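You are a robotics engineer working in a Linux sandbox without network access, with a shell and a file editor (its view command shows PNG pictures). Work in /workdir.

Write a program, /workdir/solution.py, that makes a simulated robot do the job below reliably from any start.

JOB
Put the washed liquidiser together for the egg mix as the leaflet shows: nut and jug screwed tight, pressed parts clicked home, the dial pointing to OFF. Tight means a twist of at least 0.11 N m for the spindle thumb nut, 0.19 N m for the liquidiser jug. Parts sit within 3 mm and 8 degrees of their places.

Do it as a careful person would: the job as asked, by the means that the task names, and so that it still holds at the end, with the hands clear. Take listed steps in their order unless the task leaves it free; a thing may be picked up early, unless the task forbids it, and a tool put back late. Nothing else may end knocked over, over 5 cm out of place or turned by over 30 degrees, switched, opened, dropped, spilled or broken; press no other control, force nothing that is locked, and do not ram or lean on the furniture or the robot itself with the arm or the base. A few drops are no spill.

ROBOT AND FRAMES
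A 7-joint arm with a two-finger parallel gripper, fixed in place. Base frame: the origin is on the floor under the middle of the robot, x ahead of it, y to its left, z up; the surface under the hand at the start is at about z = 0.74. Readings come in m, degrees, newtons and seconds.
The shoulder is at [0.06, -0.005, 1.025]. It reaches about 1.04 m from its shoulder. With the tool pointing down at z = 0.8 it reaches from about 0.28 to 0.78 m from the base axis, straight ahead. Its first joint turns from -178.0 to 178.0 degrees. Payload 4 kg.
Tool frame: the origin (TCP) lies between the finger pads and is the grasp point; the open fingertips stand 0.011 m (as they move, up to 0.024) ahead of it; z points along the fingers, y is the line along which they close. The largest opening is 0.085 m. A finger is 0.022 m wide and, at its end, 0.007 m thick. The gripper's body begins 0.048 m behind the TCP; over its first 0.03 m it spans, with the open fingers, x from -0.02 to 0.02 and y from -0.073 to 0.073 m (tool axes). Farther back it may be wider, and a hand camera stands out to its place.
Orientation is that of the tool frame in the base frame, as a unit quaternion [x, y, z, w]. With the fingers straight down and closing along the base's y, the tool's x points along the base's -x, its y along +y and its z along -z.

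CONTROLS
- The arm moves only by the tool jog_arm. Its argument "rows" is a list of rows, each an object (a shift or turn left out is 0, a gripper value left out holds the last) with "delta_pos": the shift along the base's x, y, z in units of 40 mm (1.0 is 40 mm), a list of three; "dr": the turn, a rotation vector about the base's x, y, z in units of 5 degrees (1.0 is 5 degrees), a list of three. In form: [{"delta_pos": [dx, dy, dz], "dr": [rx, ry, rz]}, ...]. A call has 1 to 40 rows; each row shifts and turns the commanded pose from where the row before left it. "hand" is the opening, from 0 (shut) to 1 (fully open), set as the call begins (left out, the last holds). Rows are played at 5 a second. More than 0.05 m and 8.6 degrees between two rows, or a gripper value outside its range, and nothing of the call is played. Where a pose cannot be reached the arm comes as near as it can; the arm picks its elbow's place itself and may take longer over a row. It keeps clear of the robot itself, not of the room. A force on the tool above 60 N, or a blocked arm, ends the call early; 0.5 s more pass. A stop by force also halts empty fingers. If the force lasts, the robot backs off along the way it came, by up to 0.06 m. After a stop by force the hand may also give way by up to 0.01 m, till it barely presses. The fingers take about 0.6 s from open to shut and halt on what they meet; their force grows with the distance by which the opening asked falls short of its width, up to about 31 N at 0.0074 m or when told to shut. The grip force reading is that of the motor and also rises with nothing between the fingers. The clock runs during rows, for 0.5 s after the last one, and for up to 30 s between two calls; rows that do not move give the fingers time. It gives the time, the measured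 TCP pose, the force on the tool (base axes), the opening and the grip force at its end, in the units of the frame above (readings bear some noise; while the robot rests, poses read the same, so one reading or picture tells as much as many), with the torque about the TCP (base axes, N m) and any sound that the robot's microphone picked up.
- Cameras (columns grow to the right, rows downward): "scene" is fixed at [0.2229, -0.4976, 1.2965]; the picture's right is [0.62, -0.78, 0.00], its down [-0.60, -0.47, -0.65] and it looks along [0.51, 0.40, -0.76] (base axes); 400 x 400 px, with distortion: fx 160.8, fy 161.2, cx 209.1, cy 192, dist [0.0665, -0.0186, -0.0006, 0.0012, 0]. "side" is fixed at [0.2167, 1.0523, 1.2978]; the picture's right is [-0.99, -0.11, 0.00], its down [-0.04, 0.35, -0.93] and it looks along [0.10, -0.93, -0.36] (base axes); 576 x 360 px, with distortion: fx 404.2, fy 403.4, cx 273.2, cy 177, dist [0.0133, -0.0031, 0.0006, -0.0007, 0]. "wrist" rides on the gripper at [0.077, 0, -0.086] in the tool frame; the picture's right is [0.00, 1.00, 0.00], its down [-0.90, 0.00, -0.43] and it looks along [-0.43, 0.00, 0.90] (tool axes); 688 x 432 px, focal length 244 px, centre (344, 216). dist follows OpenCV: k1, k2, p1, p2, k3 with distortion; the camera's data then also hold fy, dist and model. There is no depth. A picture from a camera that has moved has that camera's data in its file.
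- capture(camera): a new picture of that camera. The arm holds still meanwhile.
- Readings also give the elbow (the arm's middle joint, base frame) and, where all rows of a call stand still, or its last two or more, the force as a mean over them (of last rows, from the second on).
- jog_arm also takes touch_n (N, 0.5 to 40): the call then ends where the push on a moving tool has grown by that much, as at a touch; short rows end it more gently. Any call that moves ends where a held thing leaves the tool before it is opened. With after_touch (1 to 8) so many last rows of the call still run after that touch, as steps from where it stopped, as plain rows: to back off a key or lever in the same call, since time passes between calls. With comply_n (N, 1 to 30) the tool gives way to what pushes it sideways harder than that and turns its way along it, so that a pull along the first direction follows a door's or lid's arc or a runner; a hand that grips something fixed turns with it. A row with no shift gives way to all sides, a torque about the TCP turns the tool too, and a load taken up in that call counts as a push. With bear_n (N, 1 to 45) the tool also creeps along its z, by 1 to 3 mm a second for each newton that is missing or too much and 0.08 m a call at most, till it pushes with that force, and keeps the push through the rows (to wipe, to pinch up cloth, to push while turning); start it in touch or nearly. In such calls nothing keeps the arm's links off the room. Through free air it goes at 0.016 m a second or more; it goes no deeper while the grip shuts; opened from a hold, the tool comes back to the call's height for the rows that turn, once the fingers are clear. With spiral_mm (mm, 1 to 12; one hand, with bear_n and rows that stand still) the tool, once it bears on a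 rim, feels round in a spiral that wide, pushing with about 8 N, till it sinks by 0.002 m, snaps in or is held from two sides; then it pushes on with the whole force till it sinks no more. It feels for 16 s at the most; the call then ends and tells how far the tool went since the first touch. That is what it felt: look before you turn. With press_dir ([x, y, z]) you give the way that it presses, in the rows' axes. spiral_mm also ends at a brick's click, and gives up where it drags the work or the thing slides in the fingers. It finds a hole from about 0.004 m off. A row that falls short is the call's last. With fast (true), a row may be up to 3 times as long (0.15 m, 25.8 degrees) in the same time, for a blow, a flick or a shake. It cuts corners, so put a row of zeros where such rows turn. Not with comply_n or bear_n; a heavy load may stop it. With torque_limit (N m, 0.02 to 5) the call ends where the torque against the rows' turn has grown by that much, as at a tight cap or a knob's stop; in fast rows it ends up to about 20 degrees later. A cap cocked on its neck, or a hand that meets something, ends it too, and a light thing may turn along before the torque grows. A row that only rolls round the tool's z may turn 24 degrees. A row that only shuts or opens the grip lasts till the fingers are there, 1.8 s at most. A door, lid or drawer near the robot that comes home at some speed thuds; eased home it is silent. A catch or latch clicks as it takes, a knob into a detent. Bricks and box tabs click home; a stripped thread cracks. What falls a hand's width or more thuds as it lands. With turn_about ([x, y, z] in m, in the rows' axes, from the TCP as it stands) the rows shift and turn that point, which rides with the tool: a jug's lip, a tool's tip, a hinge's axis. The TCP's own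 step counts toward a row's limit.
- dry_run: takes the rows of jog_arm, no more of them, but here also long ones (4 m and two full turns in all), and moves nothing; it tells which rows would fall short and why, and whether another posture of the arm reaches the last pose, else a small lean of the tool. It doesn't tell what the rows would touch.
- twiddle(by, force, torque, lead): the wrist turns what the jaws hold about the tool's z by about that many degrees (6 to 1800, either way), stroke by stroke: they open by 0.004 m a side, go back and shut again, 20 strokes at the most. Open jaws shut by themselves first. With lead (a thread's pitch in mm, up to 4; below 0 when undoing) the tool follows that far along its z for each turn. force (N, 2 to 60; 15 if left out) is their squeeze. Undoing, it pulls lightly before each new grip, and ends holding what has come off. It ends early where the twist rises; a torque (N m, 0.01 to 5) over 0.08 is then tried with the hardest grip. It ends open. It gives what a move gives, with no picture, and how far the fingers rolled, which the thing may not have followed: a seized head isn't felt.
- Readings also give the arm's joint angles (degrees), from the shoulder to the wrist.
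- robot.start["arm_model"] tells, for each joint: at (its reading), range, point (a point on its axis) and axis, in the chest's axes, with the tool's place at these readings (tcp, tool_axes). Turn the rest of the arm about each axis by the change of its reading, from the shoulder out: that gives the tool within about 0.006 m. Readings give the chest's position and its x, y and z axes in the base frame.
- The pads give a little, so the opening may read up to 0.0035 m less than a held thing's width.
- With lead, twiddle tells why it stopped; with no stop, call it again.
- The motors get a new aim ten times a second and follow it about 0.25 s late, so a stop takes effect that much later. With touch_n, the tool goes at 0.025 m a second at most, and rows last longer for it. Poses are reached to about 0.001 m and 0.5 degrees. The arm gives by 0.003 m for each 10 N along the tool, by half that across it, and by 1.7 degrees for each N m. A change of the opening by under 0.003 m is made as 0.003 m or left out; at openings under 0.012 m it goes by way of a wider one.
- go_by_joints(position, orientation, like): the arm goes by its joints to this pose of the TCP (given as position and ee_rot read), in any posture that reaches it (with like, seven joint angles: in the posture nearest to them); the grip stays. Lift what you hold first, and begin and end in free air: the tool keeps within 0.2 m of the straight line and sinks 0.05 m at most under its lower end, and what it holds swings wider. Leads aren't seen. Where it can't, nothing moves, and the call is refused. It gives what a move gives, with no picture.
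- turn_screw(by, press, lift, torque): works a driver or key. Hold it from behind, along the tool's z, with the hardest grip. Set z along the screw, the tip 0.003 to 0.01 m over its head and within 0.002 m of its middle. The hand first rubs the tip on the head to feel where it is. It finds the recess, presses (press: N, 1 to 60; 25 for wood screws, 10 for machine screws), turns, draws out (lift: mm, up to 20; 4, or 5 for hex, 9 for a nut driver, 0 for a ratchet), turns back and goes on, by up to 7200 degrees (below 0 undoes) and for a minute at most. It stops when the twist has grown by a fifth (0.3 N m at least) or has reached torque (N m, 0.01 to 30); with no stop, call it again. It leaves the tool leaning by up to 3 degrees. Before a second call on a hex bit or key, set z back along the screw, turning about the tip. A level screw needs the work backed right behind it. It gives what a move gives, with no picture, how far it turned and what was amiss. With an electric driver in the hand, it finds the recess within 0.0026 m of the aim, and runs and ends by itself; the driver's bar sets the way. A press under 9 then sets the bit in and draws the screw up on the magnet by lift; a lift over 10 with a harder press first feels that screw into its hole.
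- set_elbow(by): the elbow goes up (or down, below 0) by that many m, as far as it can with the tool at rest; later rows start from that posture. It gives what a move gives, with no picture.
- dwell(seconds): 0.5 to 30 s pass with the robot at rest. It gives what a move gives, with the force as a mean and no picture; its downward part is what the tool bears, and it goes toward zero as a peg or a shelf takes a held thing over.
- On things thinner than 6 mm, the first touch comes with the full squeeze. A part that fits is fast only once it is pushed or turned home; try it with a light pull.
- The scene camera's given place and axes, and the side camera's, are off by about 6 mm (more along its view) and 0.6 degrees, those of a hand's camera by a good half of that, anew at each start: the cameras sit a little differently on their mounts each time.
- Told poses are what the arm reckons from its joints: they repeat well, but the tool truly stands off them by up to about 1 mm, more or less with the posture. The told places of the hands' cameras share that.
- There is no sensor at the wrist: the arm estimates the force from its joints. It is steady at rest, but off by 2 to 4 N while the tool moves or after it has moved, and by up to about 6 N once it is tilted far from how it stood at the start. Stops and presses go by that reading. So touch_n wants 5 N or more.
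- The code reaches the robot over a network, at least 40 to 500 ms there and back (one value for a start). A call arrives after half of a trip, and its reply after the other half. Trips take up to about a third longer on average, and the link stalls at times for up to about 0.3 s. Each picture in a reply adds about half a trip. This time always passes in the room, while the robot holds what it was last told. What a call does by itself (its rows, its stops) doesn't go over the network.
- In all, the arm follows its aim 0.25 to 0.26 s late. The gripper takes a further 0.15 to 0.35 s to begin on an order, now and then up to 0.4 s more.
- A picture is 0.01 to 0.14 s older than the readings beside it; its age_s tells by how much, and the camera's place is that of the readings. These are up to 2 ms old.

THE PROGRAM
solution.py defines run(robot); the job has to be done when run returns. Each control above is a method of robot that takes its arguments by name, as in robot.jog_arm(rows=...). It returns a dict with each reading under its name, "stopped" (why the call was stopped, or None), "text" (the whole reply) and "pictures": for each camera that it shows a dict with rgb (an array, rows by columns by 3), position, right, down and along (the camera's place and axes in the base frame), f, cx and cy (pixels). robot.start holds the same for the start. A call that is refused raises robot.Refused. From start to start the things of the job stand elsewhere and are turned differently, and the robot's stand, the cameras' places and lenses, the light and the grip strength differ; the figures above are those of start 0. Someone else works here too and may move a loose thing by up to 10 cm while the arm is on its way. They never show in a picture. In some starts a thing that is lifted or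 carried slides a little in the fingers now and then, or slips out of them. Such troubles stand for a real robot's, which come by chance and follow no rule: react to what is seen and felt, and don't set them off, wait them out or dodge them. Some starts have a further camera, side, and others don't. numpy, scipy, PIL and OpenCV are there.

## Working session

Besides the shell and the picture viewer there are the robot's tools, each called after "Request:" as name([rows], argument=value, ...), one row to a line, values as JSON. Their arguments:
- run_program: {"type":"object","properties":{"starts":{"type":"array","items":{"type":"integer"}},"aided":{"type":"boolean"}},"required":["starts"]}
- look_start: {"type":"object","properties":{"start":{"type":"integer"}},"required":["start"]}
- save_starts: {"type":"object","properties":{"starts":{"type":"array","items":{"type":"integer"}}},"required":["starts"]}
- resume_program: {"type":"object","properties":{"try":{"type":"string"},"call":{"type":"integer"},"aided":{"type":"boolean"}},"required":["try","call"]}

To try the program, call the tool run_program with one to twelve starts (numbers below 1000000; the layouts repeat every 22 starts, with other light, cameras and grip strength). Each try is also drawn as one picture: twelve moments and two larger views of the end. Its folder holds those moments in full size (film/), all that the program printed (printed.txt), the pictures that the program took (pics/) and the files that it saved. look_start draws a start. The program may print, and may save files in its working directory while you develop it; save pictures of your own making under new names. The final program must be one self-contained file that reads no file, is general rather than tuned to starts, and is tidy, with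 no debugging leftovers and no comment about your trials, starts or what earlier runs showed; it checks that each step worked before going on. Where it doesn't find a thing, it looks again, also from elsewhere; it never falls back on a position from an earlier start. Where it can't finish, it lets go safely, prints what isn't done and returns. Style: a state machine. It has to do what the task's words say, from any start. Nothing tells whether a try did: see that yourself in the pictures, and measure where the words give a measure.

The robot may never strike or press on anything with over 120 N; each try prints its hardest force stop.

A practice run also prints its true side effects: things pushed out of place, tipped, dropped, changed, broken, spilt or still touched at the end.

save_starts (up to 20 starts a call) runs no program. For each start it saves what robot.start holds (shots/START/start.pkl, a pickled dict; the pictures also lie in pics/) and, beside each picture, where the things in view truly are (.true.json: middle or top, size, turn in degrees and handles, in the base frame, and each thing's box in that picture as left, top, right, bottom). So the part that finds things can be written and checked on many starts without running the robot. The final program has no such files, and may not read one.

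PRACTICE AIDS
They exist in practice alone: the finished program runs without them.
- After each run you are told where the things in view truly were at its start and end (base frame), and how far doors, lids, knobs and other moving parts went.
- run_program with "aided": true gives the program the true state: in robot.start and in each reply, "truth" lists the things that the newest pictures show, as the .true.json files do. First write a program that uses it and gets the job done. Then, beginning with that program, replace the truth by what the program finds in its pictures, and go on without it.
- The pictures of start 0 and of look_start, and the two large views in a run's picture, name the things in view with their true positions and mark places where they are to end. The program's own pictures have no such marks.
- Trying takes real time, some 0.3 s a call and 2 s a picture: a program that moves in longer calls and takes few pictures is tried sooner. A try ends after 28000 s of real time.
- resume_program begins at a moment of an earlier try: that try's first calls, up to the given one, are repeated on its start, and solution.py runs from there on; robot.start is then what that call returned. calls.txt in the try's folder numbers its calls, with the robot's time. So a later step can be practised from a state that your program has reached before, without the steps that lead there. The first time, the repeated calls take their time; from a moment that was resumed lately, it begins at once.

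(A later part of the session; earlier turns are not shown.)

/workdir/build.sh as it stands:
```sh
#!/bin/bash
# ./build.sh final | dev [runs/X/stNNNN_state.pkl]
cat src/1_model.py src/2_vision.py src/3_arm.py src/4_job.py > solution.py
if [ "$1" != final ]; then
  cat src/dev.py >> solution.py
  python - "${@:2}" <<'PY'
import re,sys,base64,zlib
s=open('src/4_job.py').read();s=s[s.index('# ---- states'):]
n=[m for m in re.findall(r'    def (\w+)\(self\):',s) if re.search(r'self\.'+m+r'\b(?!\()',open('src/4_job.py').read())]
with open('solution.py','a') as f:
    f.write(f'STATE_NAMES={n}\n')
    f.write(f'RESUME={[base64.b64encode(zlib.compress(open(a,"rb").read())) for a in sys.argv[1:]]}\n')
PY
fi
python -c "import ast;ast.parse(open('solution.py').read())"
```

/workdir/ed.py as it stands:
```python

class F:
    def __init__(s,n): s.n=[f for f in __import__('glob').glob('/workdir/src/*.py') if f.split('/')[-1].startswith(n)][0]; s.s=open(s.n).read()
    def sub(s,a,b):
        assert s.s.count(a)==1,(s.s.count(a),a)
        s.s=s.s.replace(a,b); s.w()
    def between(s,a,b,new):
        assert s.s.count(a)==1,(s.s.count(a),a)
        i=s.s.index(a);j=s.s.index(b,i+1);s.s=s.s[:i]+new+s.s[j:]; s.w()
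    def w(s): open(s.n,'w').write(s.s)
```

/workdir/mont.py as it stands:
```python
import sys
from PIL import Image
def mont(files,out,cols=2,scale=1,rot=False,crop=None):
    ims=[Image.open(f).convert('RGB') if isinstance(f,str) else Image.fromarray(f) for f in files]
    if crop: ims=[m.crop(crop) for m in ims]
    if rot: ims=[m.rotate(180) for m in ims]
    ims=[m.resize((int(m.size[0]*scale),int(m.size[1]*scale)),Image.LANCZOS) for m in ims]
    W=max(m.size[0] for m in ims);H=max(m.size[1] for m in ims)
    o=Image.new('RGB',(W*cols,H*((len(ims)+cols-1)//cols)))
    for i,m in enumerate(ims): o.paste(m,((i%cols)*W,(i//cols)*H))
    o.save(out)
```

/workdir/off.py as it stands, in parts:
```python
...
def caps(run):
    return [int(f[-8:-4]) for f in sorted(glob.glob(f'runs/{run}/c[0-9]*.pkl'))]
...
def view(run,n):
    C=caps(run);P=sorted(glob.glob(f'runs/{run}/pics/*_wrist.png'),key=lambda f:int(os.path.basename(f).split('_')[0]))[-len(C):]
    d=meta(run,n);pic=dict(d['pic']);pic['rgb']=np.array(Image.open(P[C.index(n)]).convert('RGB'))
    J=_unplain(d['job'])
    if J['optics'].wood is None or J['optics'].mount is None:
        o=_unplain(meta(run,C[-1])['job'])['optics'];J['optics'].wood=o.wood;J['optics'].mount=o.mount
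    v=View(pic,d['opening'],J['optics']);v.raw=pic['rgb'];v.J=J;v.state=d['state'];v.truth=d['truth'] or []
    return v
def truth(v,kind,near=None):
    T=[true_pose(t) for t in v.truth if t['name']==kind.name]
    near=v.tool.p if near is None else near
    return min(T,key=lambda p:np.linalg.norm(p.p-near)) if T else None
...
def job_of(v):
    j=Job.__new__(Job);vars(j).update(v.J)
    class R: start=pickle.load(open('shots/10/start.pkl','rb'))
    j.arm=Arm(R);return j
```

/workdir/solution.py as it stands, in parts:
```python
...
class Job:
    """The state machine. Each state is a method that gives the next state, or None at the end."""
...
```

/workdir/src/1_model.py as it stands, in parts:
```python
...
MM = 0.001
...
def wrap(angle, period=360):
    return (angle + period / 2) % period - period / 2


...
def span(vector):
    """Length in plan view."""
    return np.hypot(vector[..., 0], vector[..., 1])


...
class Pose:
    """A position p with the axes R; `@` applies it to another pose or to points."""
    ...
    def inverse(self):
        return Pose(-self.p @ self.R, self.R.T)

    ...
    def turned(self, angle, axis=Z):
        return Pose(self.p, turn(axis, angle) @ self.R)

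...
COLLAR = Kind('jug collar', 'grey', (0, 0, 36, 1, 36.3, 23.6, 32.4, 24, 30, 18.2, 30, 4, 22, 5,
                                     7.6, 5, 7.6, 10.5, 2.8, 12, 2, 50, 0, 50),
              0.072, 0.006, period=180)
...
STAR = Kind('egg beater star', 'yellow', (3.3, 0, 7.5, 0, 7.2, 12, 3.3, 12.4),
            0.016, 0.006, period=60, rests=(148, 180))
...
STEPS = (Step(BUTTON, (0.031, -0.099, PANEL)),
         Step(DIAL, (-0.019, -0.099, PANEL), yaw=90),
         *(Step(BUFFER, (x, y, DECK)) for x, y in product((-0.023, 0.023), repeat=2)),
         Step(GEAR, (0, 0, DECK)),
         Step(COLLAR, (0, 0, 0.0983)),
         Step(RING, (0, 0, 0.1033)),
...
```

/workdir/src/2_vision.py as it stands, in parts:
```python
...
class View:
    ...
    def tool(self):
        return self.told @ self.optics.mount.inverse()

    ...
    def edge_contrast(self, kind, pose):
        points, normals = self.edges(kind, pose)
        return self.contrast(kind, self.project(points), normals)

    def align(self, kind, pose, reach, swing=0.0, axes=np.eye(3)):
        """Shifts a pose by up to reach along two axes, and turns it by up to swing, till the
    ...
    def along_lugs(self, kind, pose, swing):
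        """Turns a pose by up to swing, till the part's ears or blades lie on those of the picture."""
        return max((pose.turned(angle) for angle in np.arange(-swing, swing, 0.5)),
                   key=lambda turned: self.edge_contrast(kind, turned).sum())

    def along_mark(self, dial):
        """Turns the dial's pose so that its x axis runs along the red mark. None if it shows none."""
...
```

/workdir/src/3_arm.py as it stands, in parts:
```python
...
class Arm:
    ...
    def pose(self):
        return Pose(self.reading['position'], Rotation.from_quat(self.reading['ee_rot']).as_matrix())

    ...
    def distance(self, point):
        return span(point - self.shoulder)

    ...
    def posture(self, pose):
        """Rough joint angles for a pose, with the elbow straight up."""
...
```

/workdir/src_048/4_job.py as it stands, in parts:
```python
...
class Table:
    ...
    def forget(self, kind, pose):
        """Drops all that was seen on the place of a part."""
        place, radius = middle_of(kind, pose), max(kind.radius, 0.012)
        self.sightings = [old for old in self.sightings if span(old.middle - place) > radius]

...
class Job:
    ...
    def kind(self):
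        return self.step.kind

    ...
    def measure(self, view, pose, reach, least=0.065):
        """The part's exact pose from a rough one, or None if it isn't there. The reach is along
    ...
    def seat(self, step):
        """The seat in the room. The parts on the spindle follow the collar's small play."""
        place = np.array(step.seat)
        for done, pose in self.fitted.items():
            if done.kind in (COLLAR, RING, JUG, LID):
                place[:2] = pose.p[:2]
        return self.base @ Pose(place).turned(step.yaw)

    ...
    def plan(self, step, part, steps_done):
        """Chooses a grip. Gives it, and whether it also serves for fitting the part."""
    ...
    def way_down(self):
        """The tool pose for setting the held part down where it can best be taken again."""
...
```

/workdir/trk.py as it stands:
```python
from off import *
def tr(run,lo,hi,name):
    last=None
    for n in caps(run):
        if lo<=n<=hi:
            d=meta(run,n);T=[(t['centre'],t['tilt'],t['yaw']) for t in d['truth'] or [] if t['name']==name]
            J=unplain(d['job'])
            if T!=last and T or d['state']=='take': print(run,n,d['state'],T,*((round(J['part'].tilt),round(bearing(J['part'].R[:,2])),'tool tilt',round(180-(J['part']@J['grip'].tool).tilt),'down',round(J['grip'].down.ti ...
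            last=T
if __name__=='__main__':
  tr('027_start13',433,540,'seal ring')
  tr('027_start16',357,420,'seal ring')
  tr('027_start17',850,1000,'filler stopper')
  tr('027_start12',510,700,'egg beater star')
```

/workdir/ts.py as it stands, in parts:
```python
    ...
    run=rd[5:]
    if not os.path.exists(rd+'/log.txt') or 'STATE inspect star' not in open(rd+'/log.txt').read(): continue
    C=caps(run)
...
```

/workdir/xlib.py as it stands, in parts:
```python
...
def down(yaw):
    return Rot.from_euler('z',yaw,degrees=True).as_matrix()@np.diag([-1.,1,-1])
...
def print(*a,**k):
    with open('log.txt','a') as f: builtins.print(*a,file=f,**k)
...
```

View /workdir/v.png

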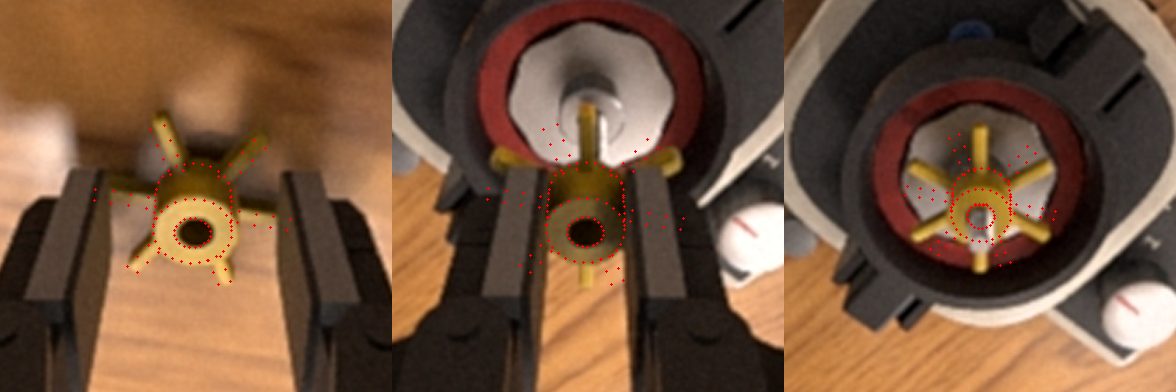

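```bash
cd /workdir && python - <<'E'
from ed import F
f=F('4')
f.sub("""        sighting = view.align(self.kind, pose, reach, axes=axes)
""","""        swing = STAR.period / 2 if self.kind is STAR and not self.hold else 0
        sighting = view.align(self.kind, pose, reach, swing, axes)
""")
f.sub("""        if self.kind is COLLAR or self.kind is STAR and not self.hold:
            return view.along_lugs(self.kind, sighting.pose, 10 if self.hold else self.kind.period / 2)
""","""        if self.kind is COLLAR:
            return view.along_ears(sighting.pose, 10 if self.hold else COLLAR.period / 2)
""")
f.sub("""        merit = (np.minimum(room, wanted) - 0.05 * span(places - self.arm.aim.p)
                 - np.maximum(np.abs(self.arm.distance(places) - 0.52) - 0.07, 0))
""","""        handy = 0.7 if lies_flat(grip.down @ grip.tool) else 0.52
        merit = (np.minimum(room, wanted) - 0.05 * span(places - self.arm.aim.p)
                 - np.maximum(np.abs(self.arm.distance(places) - handy) - 0.07, 0))
""")
f=F('2')
f.between("    def along_lugs(","    def along_mark(","""    def along_ears(self, collar, swing):
        \"\"\"Turns the collar's pose by up to swing, till its ears lie on those of the picture.\"\"\"
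        return max((collar.turned(angle) for angle in np.arange(-swing, swing, 0.5)),
                   key=lambda turned: self.edge_contrast(COLLAR, turned).sum())

""")
F('3').sub("""            if pose.tilt < 105:  # the joints lay the hand flat, since in rows the elbow would sink
""","""            if lies_flat(pose):  # the joints lay the hand flat, since in rows the elbow would sink
""")
F('1').sub("""@dataclass
class Grip:""","""def lies_flat(tool):
    return tool.tilt < 105


@dataclass
class Grip:""")
E
grep -n "along_lugs" src/*.py; python - <<'E'
from off import *
# 1. the place chosen for the flat set-down
for run,ns in (('048_start81',(629,667,743,895)),('048_start75',(451,489,636))):
  for n in ns:
    v=view(run,n);j=job_of(v);j.arm.aim=v.tool
    j.table.forget(STAR,j.part)
    j.grip,_=j.plan(j.step,j.part,STEPS[:STEPS.index(j.step)]);j.hold=j.grip.tool.inverse()
    t=j.way_down();print(run,n,'down',round(j.grip.down.tilt),t.p,'dist',round(j.arm.distance(t.p),2),np.round(j.arm.posture(t)))
# 2. the star's measure in all saved take/check views
E1=[]
for rd in sorted(glob.glob('runs/04[8]*')+glob.glob('runs/032*')+glob.glob('runs/028*')):
    run=rd[5:]
    for st,reach in (('take',6*MM),('check',5*MM)):
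      for m in list(re.finditer(r'STATE %s star call (\d+)'%st,open(rd+'/log.txt').read()))[:1]:
        n=[n for n in caps(run) if n>int(m.group(1))][0]
        try: v=view(run,n)
        except Exception as e: continue
        j=job_of(v);t=truth(v,STAR)
        if t is None: continue
        g=j.part if st=='take' else Pose(j.seat(j.step).p).turned(j.part.yaw)
        f=j.measure(v,g,reach)
        E1.append((run,st,None if f is None else (round(span(f.p-t.p)*1000,1),round(wrap(f.yaw-t.yaw,60)))))
print([e[2] and (float(e[2][0]),e[2][1]) for e in E1])
E
```

```text
048_start81 629 down 65 [ 0.579 -0.355  0.792] dist 0.63 [  -8.   90.    0.   36.    0.  120. -112.]
048_start81 667 down 65 [ 0.654 -0.223  0.792] dist 0.64 [   6.   90.    0.   36.    0.  119. -111.]
048_start81 743 down 65 [ 0.644 -0.233  0.792] dist 0.63 [   5.   88.    0.   41.    0.  114. -110.]
048_start81 895 down 65 [ 0.634 -0.253  0.791] dist 0.63 [   4.   86.    0.   45.    0.  109. -109.]
048_start75 451 down 70 [ 0.624 -0.274  0.791] dist 0.63 [   2.   85.    0.   50.    0.  104. -107.]
048_start75 489 down 65 [ 0.634 -0.263  0.791] dist 0.63 [   3.   86.    0.   46.    0.  108. -108.]
048_start75 636 down 65 [ 0.655 -0.213  0.793] dist 0.63 [   7.   90.    0.   35.    0.  120. -112.]
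[(0.2, 0), (1.2, -1), (1.5, 0), (0.5, -4), (1.1, 0), (1.8, -4), (0.9, -1), (1.7, -1), (0.5, 0), (0.8, 0), (0.5, 0), (1.1, -1), (1.8, 1), (1.7, 1), (0.8, 0), (0.6, 1), (1.2, 0), (0.2, -3), (1.5, -1), (1.5, 0), (1.4, 0), (0.8, 0), (1.0, 0), (0.1, 1), (1.0, 0), (0.3, 0), (0.2, 1), (0.4, -1), (0.3, -1), (0.5, 0), (0.9, 0), (1.0, -1), (1.0, 0), (1.3, 0), (0.8, 0), (0.6, -1), (0.6, -1), (0.5, 0)]
```

```bash
cd /workdir && python - <<'E'
from ed import F
f=F('4')
f.sub("""        handy = 0.7 if lies_flat(grip.down @ grip.tool) else 0.52
        merit = (np.minimum(room, wanted) - 0.05 * span(places - self.arm.aim.p)
                 - np.maximum(np.abs(self.arm.distance(places) - handy) - 0.07, 0))
""","""        flat = lies_flat(grip.down @ grip.tool)
        merit = (np.minimum(room, wanted) - 0.05 * span(places - self.arm.aim.p)
                 - np.maximum(np.abs(self.arm.distance(places) - (0.7 if flat else 0.52)) - 0.07, 0))
""")
f.sub("""            if grip.down.tilt > 45:
                costs +=""","""            if grip.down.tilt > 45 and not flat:
                costs +=""")
E
python - <<'E'
from off import *
for run,ns in (('048_start81',(629,667,743,895)),('048_start75',(451,489,636))):
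  for n in ns:
    v=view(run,n);j=job_of(v);j.arm.aim=v.tool
    j.table.forget(STAR,j.part)
    j.grip,_=j.plan(j.step,j.part,STEPS[:STEPS.index(j.step)]);j.hold=j.grip.tool.inverse()
    t=j.way_down();print(run,n,'down',round(j.grip.down.tilt),t.p,'dist',round(j.arm.distance(t.p),2),np.round(j.arm.posture(t)))
E
./build.sh dev runs/048_start75/st0444_approach.pkl runs/048_start81/st0622_approach.pkl && cat >> solution.py <<'E'
_choose = Job.choose
Job.choose = lambda s: None if s.kind is STAR else _choose(s)
E
```

```text
048_start81 629 down 65 [ 0.555 -0.361  0.792] dist 0.61 [-42.  73.   0. 124.   0. -97.  12.]
048_start81 667 down 65 [ 0.555 -0.361  0.792] dist 0.61 [-42.  73.   0. 124.   0. -97.  12.]
048_start81 743 down 65 [ 0.575 -0.331  0.792] dist 0.61 [-35.  73.   0. 124.   0. -97.   5.]
048_start81 895 down 65 [ 0.615 -0.261  0.791] dist 0.61 [-21.  73.   0. 124.   0. -97.  -9.]
048_start75 451 down 70 [ 0.595 -0.332  0.791] dist 0.63 [-33.  73.   0. 121.   0. -94.   3.]
048_start75 489 down 65 [ 0.585 -0.321  0.791] dist 0.62 [-33.  73.   0. 124.   0. -97.   3.]
048_start75 636 down 65 [ 0.633 -0.225  0.793] dist 0.62 [-28.  73.   0. 123.   0. -96.  13.]
```

Request:
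resume_program(try="048_start81", call=622, aided=true)

```text
start 81: the program ran to its end; ended at 1816 s after 129 calls; force stops 0; side effects: none; picture: runs/052_start81/film.png
truly, at the start (base frame, m): liquidiser base middle [0.43, -0.512, 0.798], turned -127.0 degrees; jug collar middle [0.647, -0.427, 0.765], turned 55.0 degrees; seal ring middle [0.726, -0.283, 0.744], turned 88.0 degrees; frothing disc middle [0.48, -0.201, 0.746], turned 144.0 degrees; egg beater star middle [0.396, -0.3, 0.746], turned -49.0 degrees; drive gear middle [0.564, -0.239, 0.746], turned -30.0 degrees; rubber buffer middle [0.522, -0.28, 0.746], turned -150.0 degrees; rubber buffer middle [0.708, -0.182, 0.746], turned -54.0 degrees; spindle thumb nut middle [0.533, -0.455, 0.748], turned 160.0 degrees; liquidiser jug middle [0.33, -0.834, 0.806], turned -164.0 degrees; jug lid middle [0.189, -0.714, 0.754], turned 150.0 degrees; filler stopper middle [0.301, -0.367, 0.752], turned -19.0 degrees; speed dial middle [0.338, -0.583, 0.749], turned -65.0 degrees; pulse button middle [0.484, -0.413, 0.747], turned -38.0 degrees
truly, at the end (base frame, m): liquidiser base middle [0.43, -0.512, 0.798], turned -127.0 degrees; jug collar middle [0.455, -0.532, 0.863], turned -127.0 degrees; seal ring middle [0.456, -0.532, 0.847], turned 36.0 degrees; frothing disc middle [0.456, -0.532, 0.857], turned -137.0 degrees; egg beater star middle [0.455, -0.532, 0.87], turned 173.0 degrees; rubber buffer middle [0.46, -0.563, 0.832], turned -94.0 degrees; spindle thumb nut middle [0.533, -0.455, 0.748], turned 160.0 degrees; liquidiser jug middle [0.33, -0.834, 0.806], turned -164.0 degrees; jug lid middle [0.189, -0.714, 0.754], turned 150.0 degrees; filler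 stopper middle [0.301, -0.367, 0.752], turned -19.0 degrees; speed dial middle [0.387, -0.456, 0.793], turned -127.0 degrees; pulse button middle [0.357, -0.496, 0.792], turned -159.0 degrees; leaflet middle [0.837, -0.55, 0.873], turned -135.0 degrees
```

```bash
cd /workdir && ./build.sh final; python sm.py 052; grep -E "^     \. (63[0-9]|64[0-2]) |REFUSED" runs/052_start81/log.txt | cut -c1-220; python - <<'E'
import trk
trk.tr('052_start81',420,1200,'egg beater star')
E
awk 'length>118' solution.py | wc -l; python -m pyflakes solution.py 2>&1 | head; diff final_a.py solution.py
```

```text
052_start81  star@622:at<PUT631>ll<INSP650>at<PUT669><LOST674>ll<INSP687>at<PUT706>l<INSP720>atuir(0.6)c
     . 674 jog {'touch_n': 5} t 1602.5 [0.5955, -0.3814, 0.7848] stopped in row 9: the held thing left the tool; the commanded pose is now the measured one
     END 11 None real 569
     . 630 jog {'hand': 0.0} t 1443.6 [0.4723, -0.376, 0.7663] F [-1.5, 1.7, 0.6] w 0.0387 39.6 j [-26, 70, 10, 49, 15, 86, 42]
     . 631 jog {} t 1444.8 [0.4718, -0.3757, 0.7958] F [-0.4, 0.7, -0.2] w 0.0387 39.0 j [-26, 67, 10, 49, 16, 89, 43]
     . 632 jog {} t 1449.8 [0.4723, -0.3761, 0.9461] F [-0.8, 0.7, 0.5] w 0.0387 39.8 j [-43, 38, 0, 71, 0, 71, 58]
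     . 633 go_ {} t 1457.2 [0.5552, -0.3611, 1.0458] F [2.3, -1.0, -3.5] w 0.0387 39.2 j [-47, 29, -6, 131, 13, -60, -2]
     . 634 jog {} t 1458.0 [0.5551, -0.3615, 1.0454] F [2.2, -1.1, -3.4] w 0.0387 38.3 j [-47, 29, -6, 131, 13, -60, -2]
     . 635 jog {'touch_n': 12} t 1467.8 [0.5552, -0.3612, 0.8168] F [1.5, 0.5, -2.0] w 0.036 39.2 j [-44, 69, -3, 126, 13, -94, 6]
     . 636 jog {'touch_n': 5} t 1470.2 [0.5553, -0.3614, 0.7848] F [0.9, -0.1, -1.7] w 0.036 39.1 j [-44, 74, -2, 123, 13, -96, 6]
     . 637 jog {'hand': 0.674} t 1471.6 [0.5553, -0.3615, 0.7849] F [0.9, -0.2, -1.6] w 0.0573 0.1 j [-44, 74, -2, 123, 13, -96, 6]
     . 638 jog {} t 1472.8 [0.5163, -0.3392, 0.7924] F [2.5, -0.5, -1.6] w 0.0573 0.0 j [-45, 76, -1, 131, 15, -105, 8]
     . 639 jog {} t 1474.2 [0.5167, -0.3384, 0.9398] F [1.9, -2.3, -2.5] w 0.0573 0.0 j [-46, 48, -3, 140, 14, -88, 4]
     . 640 jog {'hand': 1.0} t 1475.6 [0.5168, -0.3385, 0.9401] F [1.3, -2.2, -2.7] w 0.0852 0.0 j [-46, 48, -3, 140, 14, -88, 4]
     . 641 jog {} t 1477.2 [0.5165, -0.3394, 1.0399] F [0.8, -1.9, -3.7] w 0.0852 0.1 j [-47, 27, -4, 139, 15, -66, -2]
     . 642 go_ {} t 1484.9 [0.5217, -0.3336, 0.94] F [-1.7, 0.6, -0.1] w 0.0852 0.1 j [-36, 40, 0, 68, 0, 72, 0]
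052_start81 629 take [([0.461, -0.379, 0.747], 180, 63.0)] 180 0 tool tilt 35 down 65 0.039
052_start81 645 locate [([0.605, -0.398, 0.747], 180, -12.0)]
052_start81 667 take [([0.605, -0.398, 0.747], 180, -12.0)] 180 50 tool tilt 35 down 65 0.036
052_start81 682 locate [([0.671, -0.43, 0.746], 0, -129.0)]
052_start81 704 take [([0.671, -0.43, 0.746], 0, -129.0)] 0 0 tool tilt 10 down 0 0.016
052_start81 720 locate [([0.54, -0.34, 0.746], 0, -120.0)]
052_start81 737 take [([0.54, -0.34, 0.746], 0, -120.0)] 0 0 tool tilt 0 down 0 0.016
052_start81 744 line_up [([0.456, -0.531, 0.901], 1, 173.0)]
052_start81 751 check [([0.455, -0.532, 0.87], 0, 173.0)]
0
python3.13: No module named pyflakes
306a307,310
> def lies_flat(tool):
>     return tool.tilt < 105
> 
> 
343,345c347,352
<     down = min((Pose(0 * Z, facing(0, other) @ tool.R.T) for other in TILTS), key=lambda pose: pose.tilt)
<     if down.tilt > part.tilt - 65:
<         down = Pose(0 * Z, part.R)
---
>     # A part that can't lie on its side has to pass its tipping point in one go. The hand then lies
>     # so flat that it must let go a little above the table.
>     tilts, gap = ([80], 0.03) if part.tilt > 170 and min(kind.rests) > 90 else (TILTS, 0)
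>     down = min((Pose(0 * Z, facing(0, other) @ tool.R.T) for other in tilts), key=lambda pose: pose.tilt)
>     if down.tilt > part.tilt - (105 if gap else 65):
>         down, gap = Pose(0 * Z, part.R), 0
348c355
<     return Grip(tool, opening, width, opening, down.moved(-lowest * Z))
---
>     return Grip(tool, opening, width, opening, down.moved((gap - lowest) * Z))
603,606c610,616
<             fits += [self.align(cover.kind, cover.pose, *LEEWAY.get(cover.kind, (3 * MM, 0)))
<                      for cover in best_first(covers)[:8]
<                      if cover.score > (0.65 if paint in ('grey', 'clear') else 0.3)]
<         fits = best_first(fit for fit in fits if fit.score > (0.07 if paint == 'clear' else 0.08))
---
>             for cover in best_first(covers)[:8]:
>                 if cover.score > (0.65 if paint in ('grey', 'clear') else 0.3):
>                     fit = self.align(cover.kind, cover.pose, *LEEWAY.get(cover.kind, (3 * MM, 0)))
>                     by_outline = cover.kind in fallen and cover.score > 0.75  # on its side it shows faint edges
>                     if fit.score > (0.04 if by_outline else 0.08):
>                         fits.append(fit)
>         fits = best_first(fits)
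668,671c678,681
<     def along_lugs(self, kind, pose, swing):
<         """Turns a pose by up to swing, till the part's ears or blades lie on those of the picture."""
<         return max((pose.turned(angle) for angle in np.arange(-swing, swing, 0.5)),
<                    key=lambda turned: self.edge_contrast(kind, turned).sum())
---
>     def along_ears(self, collar, swing):
>         """Turns the collar's pose by up to swing, till its ears lie on those of the picture."""
>         return max((collar.turned(angle) for angle in np.arange(-swing, swing, 0.5)),
>                    key=lambda turned: self.edge_contrast(COLLAR, turned).sum())
708a719,721
>         if kind is STAR:  # its edges are much the same either way up, but its outline isn't
>             drawn = hull(self.project(pose @ hull_points(kind)))
>             total += 15 * sum(max(overlap(outline, drawn) - 0.5, 0) for outline, _ in self.blobs(kind.paint, 1))
923a937,938
>             if lies_flat(pose):  # the joints lay the hand flat, since in rows the elbow would sink
>                 return [self.raised(pose, level + 0.1)] * 2
1123c1138,1139
<         sighting = view.align(self.kind, pose, reach, axes=axes)
---
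>         swing = STAR.period / 2 if self.kind is STAR and not self.hold else 0
>         sighting = view.align(self.kind, pose, reach, swing, axes)
1126,1127c1142,1143
<         if self.kind is COLLAR or self.kind is STAR and not self.hold:
<             return view.along_lugs(self.kind, sighting.pose, 10 if self.hold else self.kind.period / 2)
---
>         if self.kind is COLLAR:
>             return view.along_ears(sighting.pose, 10 if self.hold else COLLAR.period / 2)
1233a1250
>         flat = lies_flat(grip.down @ grip.tool)
1235c1252
<                  - np.maximum(np.abs(self.arm.distance(places) - 0.52) - 0.07, 0))
---
>                  - np.maximum(np.abs(self.arm.distance(places) - (0.7 if flat else 0.52)) - 0.07, 0))
1243c1260
<             if grip.down.tilt > 45:
---
>             if grip.down.tilt > 45 and not flat:
```

```bash
cd /workdir && ./build.sh final && cp solution.py final_b.py && rm -rf src_053 && cp -r src src_053 && grep -nE "open\(|pickle|truth|LOG|DROP|CARRY" solution.py; wc -l solution.py
```

```text
1680 solution.py
```

Request:
run_program(starts=[2009,2010,2011,2012,2013,2014,2015,2016])

```text
start 2009: the program ran to its end; ended at 1448 s after 592 calls; force stops 0; side effects: none; picture: runs/053_start2009/film.png
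truly, at the start (base frame, m): liquidiser base middle [0.349, -0.531, 0.798], turned -154.0 degrees; jug collar middle [0.583, -0.311, 0.765], turned -4.0 degrees; seal ring middle [0.575, -0.088, 0.744], turned -147.0 degrees; frothing disc middle [0.396, -0.241, 0.746], turned 154.0 degrees; egg beater star middle [0.7, -0.197, 0.746], turned -131.0 degrees; drive gear middle [0.409, -0.32, 0.746], turned 109.0 degrees; rubber buffer middle [0.4, -0.404, 0.746], turned 29.0 degrees; rubber buffer middle [0.441, -0.284, 0.746], turned 90.0 degrees; rubber buffer middle [0.447, -0.35, 0.746], turned 98.0 degrees; rubber buffer middle [0.494, -0.116, 0.746], turned 6.0 degrees; spindle thumb nut middle [0.484, -0.436, 0.748], turned -159.0 degrees; liquidiser jug middle [0.421, -0.775, 0.806], turned -141.0 degrees; jug lid middle [0.098, -0.476, 0.754], turned 99.0 degrees; filler stopper middle [0.231, -0.652, 0.752], turned 97.0 degrees; speed dial middle [0.108, -0.74, 0.749], turned 28.0 degrees; pulse button middle [0.34, -0.728, 0.747], turned -162.0 degrees
truly, at the end (base frame, m): liquidiser base middle [0.349, -0.531, 0.798], turned -154.0 degrees; jug collar middle [0.363, -0.559, 0.863], turned 25.0 degrees; seal ring middle [0.362, -0.558, 0.847], turned 165.0 degrees; frothing disc middle [0.362, -0.56, 0.857], turned 90.0 degrees; egg beater star middle [0.362, -0.559, 0.87], turned -155.0 degrees; drive gear middle [0.363, -0.559, 0.831], turned 84.0 degrees; spindle thumb nut middle [0.363, -0.559, 0.885], turned -132.0 degrees; liquidiser jug middle [0.347, -0.568, 0.918], turned -151.0 degrees; jug lid middle [0.363, -0.559, 0.99], turned 119.0 degrees; filler stopper middle [0.363, -0.559, 1.007], turned 121.0 degrees; speed dial middle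 [0.336, -0.462, 0.793], turned -154.0 degrees; pulse button middle [0.291, -0.484, 0.792], turned 120.0 degrees
The liquidiser is put together.

start 2010: the program ran to its end; ended at 1392 s after 566 calls; force stops 0; side effects: none; picture: runs/053_start2010/film.png
truly, at the start (base frame, m): liquidiser base middle [0.683, 0.047, 0.798], turned 15.0 degrees; jug collar middle [0.496, 0.006, 0.765], turned 99.0 degrees; seal ring middle [0.527, 0.441, 0.744], turned -122.0 degrees; frothing disc middle [0.587, 0.288, 0.746], turned -104.0 degrees; egg beater star middle [0.68, 0.354, 0.746], turned 32.0 degrees; drive gear middle [0.431, 0.376, 0.746], turned -38.0 degrees; rubber buffer middle [0.409, 0.052, 0.746], turned 128.0 degrees; rubber buffer middle [0.512, 0.284, 0.746], turned -108.0 degrees; rubber buffer middle [0.353, 0.074, 0.746], turned -103.0 degrees; rubber buffer middle [0.715, 0.419, 0.746], turned -156.0 degrees; spindle thumb nut middle [0.308, 0.231, 0.748], turned -47.0 degrees; liquidiser jug middle [0.745, -0.188, 0.806], turned -37.0 degrees; jug lid middle [0.473, -0.286, 0.754], turned 75.0 degrees; filler stopper middle [0.492, -0.127, 0.752], turned 22.0 degrees; speed dial middle [0.562, 0.146, 0.749], turned 1.0 degrees; pulse button middle [0.566, -0.42, 0.747], turned 97.0 degrees
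truly, at the end (base frame, m): liquidiser base middle [0.683, 0.047, 0.798], turned 15.0 degrees; jug collar middle [0.675, 0.077, 0.863], turned -166.0 degrees; seal ring middle [0.674, 0.076, 0.847], turned -156.0 degrees; frothing disc middle [0.675, 0.076, 0.857], turned -126.0 degrees; egg beater star middle [0.675, 0.076, 0.87], turned 15.0 degrees; drive gear middle [0.675, 0.077, 0.831], turned -63.0 degrees; rubber buffer middle [0.647, 0.093, 0.832], turned 178.0 degrees; spindle thumb nut middle [0.675, 0.077, 0.885], turned -43.0 degrees; liquidiser jug middle [0.693, 0.081, 0.918], turned 13.0 degrees; jug lid middle [0.675, 0.077, 0.99], turned 114.0 degrees; filler stopper middle [0.675, 0.077, 1.007], turned 40.0 degrees; speed dial middle [0.682, -0.023, 0.793], turned 15.0 degrees; pulse button middle [0.731, -0.01, 0.792], turned 97.0 degrees; leaflet middle [0.892, 0.26, 0.873], turned -90.0 degrees
The liquidiser is put together.

start 2011: the program ran to its end; ended at 347 s after 134 calls; force stops 0; side effects: none; picture: runs/053_start2011/film.png
truly, at the start (base frame, m): liquidiser base middle [0.437, -0.549, 0.798], turned -45.0 degrees; jug collar middle [0.738, -0.29, 0.765], turned 123.0 degrees; seal ring middle [0.51, -0.156, 0.744], turned 118.0 degrees; frothing disc middle [0.714, -0.144, 0.746], turned 152.0 degrees; egg beater star middle [0.579, -0.349, 0.746], turned -144.0 degrees; drive gear middle [0.422, -0.223, 0.746], turned 120.0 degrees; rubber buffer middle [0.335, -0.36, 0.746], turned 142.0 degrees; spindle thumb nut middle [0.542, -0.397, 0.748], turned 9.0 degrees; liquidiser jug middle [0.17, -0.74, 0.806], turned -34.0 degrees; jug lid middle [0.022, -0.826, 0.754], turned 156.0 degrees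; filler stopper middle [0.388, -0.404, 0.752], turned 161.0 degrees; speed dial middle [0.263, -0.593, 0.749], turned 41.0 degrees
truly, at the end (base frame, m): liquidiser base middle [0.437, -0.549, 0.798], turned -45.0 degrees; jug collar middle [0.738, -0.29, 0.765], turned 123.0 degrees; seal ring middle [0.51, -0.156, 0.744], turned 118.0 degrees; frothing disc middle [0.714, -0.144, 0.746], turned 152.0 degrees; egg beater star middle [0.579, -0.349, 0.746], turned -144.0 degrees; drive gear middle [0.422, -0.223, 0.746], turned 120.0 degrees; rubber buffer middle [0.292, -0.325, 0.746], turned 12.0 degrees; rubber buffer middle [0.335, -0.36, 0.746], turned 142.0 degrees; rubber buffer middle [0.294, -0.437, 0.746], turned 72.0 degrees; spindle thumb nut middle [0.542, -0.397, 0.748], turned 9.0 degrees; liquidiser jug middle [0.17, -0.74, 0.806], turned -34.0 degrees; jug lid middle [0.022, -0.826, 0.754], turned 156.0 degrees; filler stopper middle [0.388, -0.404, 0.752], turned 161.0 degrees; speed dial middle [0.263, -0.593, 0.749], turned 41.0 degrees; pulse button middle [0.325, -0.512, 0.747], turned -40.0 degrees; leaflet middle [0.761, -0.567, 0.873], turned -133.0 degrees
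Stopped: the liquidiser base was not found. Not fitted: pulse button, speed dial, rubber buffer, rubber buffer, rubber buffer, rubber buffer, drive gear, jug collar, seal ring, frothing disc, egg beater star, spindle thumb nut, liquidiser jug, jug lid, filler stopper.

start 2012: the program ran to its end; ended at 1976 s after 689 calls; force stops 0; side effects: none; picture: runs/053_start2012/film.png
truly, at the start (base frame, m): liquidiser base middle [0.5, -0.471, 0.798], turned -138.0 degrees; jug collar middle [0.762, -0.273, 0.765], turned 105.0 degrees; seal ring middle [0.756, -0.092, 0.744], turned -163.0 degrees; frothing disc middle [0.621, -0.315, 0.746], turned -144.0 degrees; egg beater star middle [0.835, -0.128, 0.746], turned 170.0 degrees; drive gear middle [0.365, -0.331, 0.746], turned -97.0 degrees; rubber buffer middle [0.354, -0.524, 0.746], turned -80.0 degrees; rubber buffer middle [0.576, -0.337, 0.746], turned 53.0 degrees; rubber buffer middle [0.556, -0.261, 0.746], turned -61.0 degrees; spindle thumb nut middle [0.414, -0.252, 0.748], turned 114.0 degrees; liquidiser jug middle [0.384, -0.648, 0.806], turned 50.0 degrees; jug lid middle [0.232, -0.704, 0.754], turned -122.0 degrees; filler stopper middle [0.261, -0.403, 0.752], turned -29.0 degrees; speed dial middle [0.552, -0.624, 0.749], turned 93.0 degrees; pulse button middle [0.216, -0.489, 0.747], turned -138.0 degrees
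truly, at the end (base frame, m): liquidiser base middle [0.5, -0.471, 0.798], turned -138.0 degrees; jug collar middle [0.521, -0.493, 0.863], turned 43.0 degrees; seal ring middle [0.521, -0.495, 0.847], turned 161.0 degrees; frothing disc middle [0.521, -0.494, 0.857], turned -162.0 degrees; egg beater star middle [0.521, -0.494, 0.87], turned 163.0 degrees; drive gear middle [0.521, -0.494, 0.831], turned -103.0 degrees; spindle thumb nut middle [0.521, -0.493, 0.885], turned 154.0 degrees; liquidiser jug middle [0.508, -0.506, 0.918], turned -138.0 degrees; jug lid middle [0.521, -0.493, 0.99], turned -97.0 degrees; filler stopper middle [0.521, -0.493, 1.007], turned -12.0 degrees; speed dial middle [0.468, -0.408, 0.793], turned -137.0 degrees; pulse button middle [0.431, -0.442, 0.792], turned -126.0 degrees
The liquidiser is put together.

start 2013: the program ran to its end; ended at 2016 s after 740 calls; force stops 0; side effects: none; picture: runs/053_start2013/film.png
truly, at the start (base frame, m): liquidiser base middle [0.386, -0.591, 0.798], turned 126.0 degrees; jug collar middle [0.638, -0.442, 0.765], turned -127.0 degrees; seal ring middle [0.294, -0.191, 0.744], turned -100.0 degrees; frothing disc middle [0.733, -0.267, 0.746], turned -172.0 degrees; egg beater star middle [0.635, -0.174, 0.746], turned 15.0 degrees; drive gear middle [0.499, -0.241, 0.746], turned 71.0 degrees; rubber buffer middle [0.662, -0.277, 0.746], turned -124.0 degrees; rubber buffer middle [0.509, -0.193, 0.746], turned -111.0 degrees; rubber buffer middle [0.552, -0.198, 0.746], turned 67.0 degrees; spindle thumb nut middle [0.454, -0.461, 0.748], turned -123.0 degrees; liquidiser jug middle [0.442, -0.848, 0.806], turned -32.0 degrees; jug lid middle [0.136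, -0.686, 0.754], turned 139.0 degrees; filler stopper middle [0.161, -0.57, 0.752], turned 32.0 degrees; speed dial middle [0.257, -0.694, 0.749], turned -20.0 degrees; pulse button middle [0.115, -0.524, 0.747], turned -122.0 degrees
truly, at the end (base frame, m): liquidiser base middle [0.386, -0.591, 0.798], turned 126.0 degrees; jug collar middle [0.36, -0.611, 0.863], turned -54.0 degrees; seal ring middle [0.36, -0.611, 0.847], turned -124.0 degrees; liquidiser jug middle [0.35, -0.596, 0.918], turned 125.0 degrees; jug lid middle [0.36, -0.611, 0.99], turned -177.0 degrees; filler stopper middle [0.36, -0.611, 1.007], turned 19.0 degrees; speed dial middle [0.452, -0.567, 0.793], turned 126.0 degrees; pulse button middle [0.423, -0.527, 0.792], turned -144.0 degrees
The liquidiser is put together.

start 2014: the program ran to its end; ended at 1350 s after 557 calls; force stops 0; side effects: none; picture: runs/053_start2014/film.png
truly, at the start (base frame, m): liquidiser base middle [0.498, -0.079, 0.798], turned -90.0 degrees; jug collar middle [0.673, 0.093, 0.765], turned 103.0 degrees; seal ring middle [0.308, 0.305, 0.744], turned 24.0 degrees; frothing disc middle [0.381, 0.202, 0.746], turned 130.0 degrees; egg beater star middle [0.617, 0.27, 0.746], turned -75.0 degrees; drive gear middle [0.49, 0.133, 0.746], turned -25.0 degrees; rubber buffer middle [0.736, 0.391, 0.746], turned -62.0 degrees; rubber buffer middle [0.453, 0.041, 0.746], turned -89.0 degrees; rubber buffer middle [0.625, 0.397, 0.746], turned 85.0 degrees; rubber buffer middle [0.555, 0.477, 0.746], turned -178.0 degrees; spindle thumb nut middle [0.703, -0.089, 0.748], turned 129.0 degrees; liquidiser jug middle [0.805, -0.195, 0.806], turned 177.0 degrees; jug lid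 middle [0.655, -0.368, 0.754], turned -118.0 degrees; filler stopper middle [0.637, -0.117, 0.752], turned -34.0 degrees; speed dial middle [0.538, -0.445, 0.749], turned 11.0 degrees; pulse button middle [0.659, -0.263, 0.747], turned -38.0 degrees
truly, at the end (base frame, m): liquidiser base middle [0.498, -0.079, 0.798], turned -90.0 degrees; jug collar middle [0.529, -0.077, 0.863], turned 89.0 degrees; seal ring middle [0.529, -0.076, 0.847], turned -33.0 degrees; frothing disc middle [0.529, -0.077, 0.857], turned 80.0 degrees; egg beater star middle [0.529, -0.077, 0.87], turned -91.0 degrees; liquidiser jug middle [0.529, -0.095, 0.918], turned -90.0 degrees; jug lid middle [0.529, -0.077, 0.99], turned -91.0 degrees; filler stopper middle [0.529, -0.077, 1.007], turned -31.0 degrees; speed dial middle [0.43, -0.06, 0.793], turned -90.0 degrees
The liquidiser is put together.

start 2015: the program ran to its end; ended at 1601 s after 647 calls; force stops 0; side effects: none; picture: runs/053_start2015/film.png
truly, at the start (base frame, m): liquidiser base middle [0.371, -0.532, 0.798], turned 176.0 degrees; jug collar middle [0.61, -0.349, 0.765], turned -83.0 degrees; seal ring middle [0.541, -0.231, 0.744], turned 30.0 degrees; frothing disc middle [0.427, -0.212, 0.746], turned 128.0 degrees; egg beater star middle [0.646, -0.114, 0.746], turned 46.0 degrees; drive gear middle [0.741, -0.253, 0.746], turned -154.0 degrees; rubber buffer middle [0.552, -0.443, 0.746], turned -33.0 degrees; rubber buffer middle [0.505, -0.103, 0.746], turned 82.0 degrees; spindle thumb nut middle [0.697, -0.164, 0.748], turned 145.0 degrees; liquidiser jug middle [0.192, -0.772, 0.806], turned 73.0 degrees; jug lid middle [0.073, -0.449, 0.754], turned -75.0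 degrees; filler stopper middle [0.064, -0.832, 0.752], turned -39.0 degrees; speed dial middle [0.304, -0.329, 0.749], turned 15.0 degrees; pulse button middle [0.195, -0.469, 0.747], turned -99.0 degrees
truly, at the end (base frame, m): liquidiser base middle [0.371, -0.532, 0.798], turned 176.0 degrees; jug collar middle [0.371, -0.564, 0.863], turned 176.0 degrees; seal ring middle [0.373, -0.564, 0.847], turned -7.0 degrees; frothing disc middle [0.372, -0.563, 0.857], turned 96.0 degrees; egg beater star middle [0.372, -0.563, 0.87], turned -4.0 degrees; drive gear middle [0.369, -0.563, 0.831], turned 135.0 degrees; spindle thumb nut middle [0.371, -0.564, 0.885], turned 143.0 degrees; liquidiser jug middle [0.353, -0.562, 0.918], turned 174.0 degrees; jug lid middle [0.371, -0.564, 0.99], turned -46.0 degrees; filler stopper middle [0.371, -0.564, 1.007], turned -34.0 degrees; speed dial middle [0.395, -0.466, 0.793], turned 176.0 degrees; pulse button middle [0.345, -0.463, 0.792], turned -81.0 degrees
The liquidiser is put together.

start 2016: the program ran to its end; ended at 1266 s after 519 calls; force stops 0; side effects: none; picture: runs/053_start2016/film.png
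truly, at the start (base frame, m): liquidiser base middle [0.451, 0.031, 0.798], turned -103.0 degrees; jug collar middle [0.608, 0.197, 0.765], turned -109.0 degrees; seal ring middle [0.651, 0.339, 0.744], turned 68.0 degrees; frothing disc middle [0.531, 0.428, 0.746], turned 20.0 degrees; egg beater star middle [0.418, 0.272, 0.746], turned -176.0 degrees; drive gear middle [0.674, -0.085, 0.746], turned -49.0 degrees; rubber buffer middle [0.639, 0.051, 0.746], turned 97.0 degrees; rubber buffer middle [0.374, -0.092, 0.746], turned 1.0 degrees; rubber buffer middle [0.633, -0.024, 0.746], turned -156.0 degrees; rubber buffer middle [0.566, 0.329, 0.746], turned 51.0 degrees; spindle thumb nut middle [0.49, -0.16, 0.748], turned 120.0 degrees; liquidiser jug middle [0.608, -0.228, 0.806], turned 84.0 degrees; jug lid middle [0.459, -0.376, 0.754], turned -164.0 degrees; filler stopper middle [0.743, -0.121, 0.752], turned 95.0 degrees; speed dial middle [0.432, -0.212, 0.749], turned 141.0 degrees; pulse button middle [0.387, -0.283, 0.747], turned -113.0 degrees
truly, at the end (base frame, m): liquidiser base middle [0.451, 0.031, 0.798], turned -103.0 degrees; jug collar middle [0.482, 0.025, 0.863], turned -104.0 degrees; seal ring middle [0.483, 0.025, 0.847], turned 39.0 degrees; frothing disc middle [0.483, 0.025, 0.857], turned -23.0 degrees; egg beater star middle [0.482, 0.025, 0.87], turned 138.0 degrees; drive gear middle [0.481, 0.024, 0.831], turned -59.0 degrees; spindle thumb nut middle [0.482, 0.025, 0.885], turned 161.0 degrees; liquidiser jug middle [0.477, 0.008, 0.918], turned -105.0 degrees; jug lid middle [0.482, 0.025, 0.99], turned -124.0 degrees; filler stopper middle [0.482, 0.025, 1.007], turned 104.0 degrees; speed dial middle [0.389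, 0.065, 0.793], turned -103.0 degrees; pulse button middle [0.378, 0.016, 0.792], turned -66.0 degrees
The liquidiser is put together.
```

```bash
cd /workdir; cat fin.py; ls runs/053_start2011/pics | grep -c png; head -40 runs/053_start2011/calls.txt | cut -c1-100 | tail -22; python - <<'E'
from off import *
P=sorted(glob.glob('runs/053_start2011/pics/*_wrist.png'))
print(len(P),P[:3])
mont(P[7:19],'v.png',3,0.6)
E
```

```text
# views of a run made with the final build (no dev logs)
from off import *
import json
def fviews(run):
    N=[int(l.split()[0]) for l in open(f'runs/{run}/calls.txt') if 'capture' in l]
    P=sorted(glob.glob(f'runs/{run}/pics/*_wrist.png'),key=lambda f:int(os.path.basename(f).split('_')[0]))[-len(N):]
    o=Optics(view('046_start119',caps('046_start119')[-1]).optics.mount);V={}
    for n,f in zip(N,P):
        pic=json.load(open(f[:-3]+'json'));pic['rgb']=np.array(Image.open(f).convert('RGB'))
        V[n]=View(pic,.085,o);V[n].raw=pic['rgb']
    o.wood=wood_colour(list(V.values())[:10]);return V
def sheet(V,ns,cols=4,s=.42):
    ims=[cv2.putText(cv2.resize(V[n].raw,None,fx=s,fy=s,interpolation=cv2.INTER_AREA),str(n),(3,14),0,.5,(255,255,0),1) for n in ns]
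    while len(ims)%cols: ims.append(0*ims[0])
    Image.fromarray(np.vstack([np.hstack(ims[i:i+cols]) for i in range(0,len(ims),cols)])).save('v.png')
58
19 29.2 s capture
20 31.9 s go_by_joints
21 32.0 s capture
22 34.5 s go_by_joints
23 34.6 s capture
24 66.8 s jog_arm
25 69.3 s go_by_joints
26 70.8 s jog_arm
27 71.6 s jog_arm
28 71.7 s capture
29 78.8 s jog_arm
30 81.0 s go_by_joints
31 81.1 s capture
32 83.4 s go_by_joints
33 83.5 s capture
34 86.2 s go_by_joints
35 86.3 s capture
36 88.6 s go_by_joints
37 88.7 s capture
38 90.8 s go_by_joints
39 91.0 s capture
40 92.8 s go_by_joints
56 ['runs/053_start2011/pics/000_wrist.png', 'runs/053_start2011/pics/006_wrist.png', 'runs/053_start2011/pics/008_wrist.png']
```

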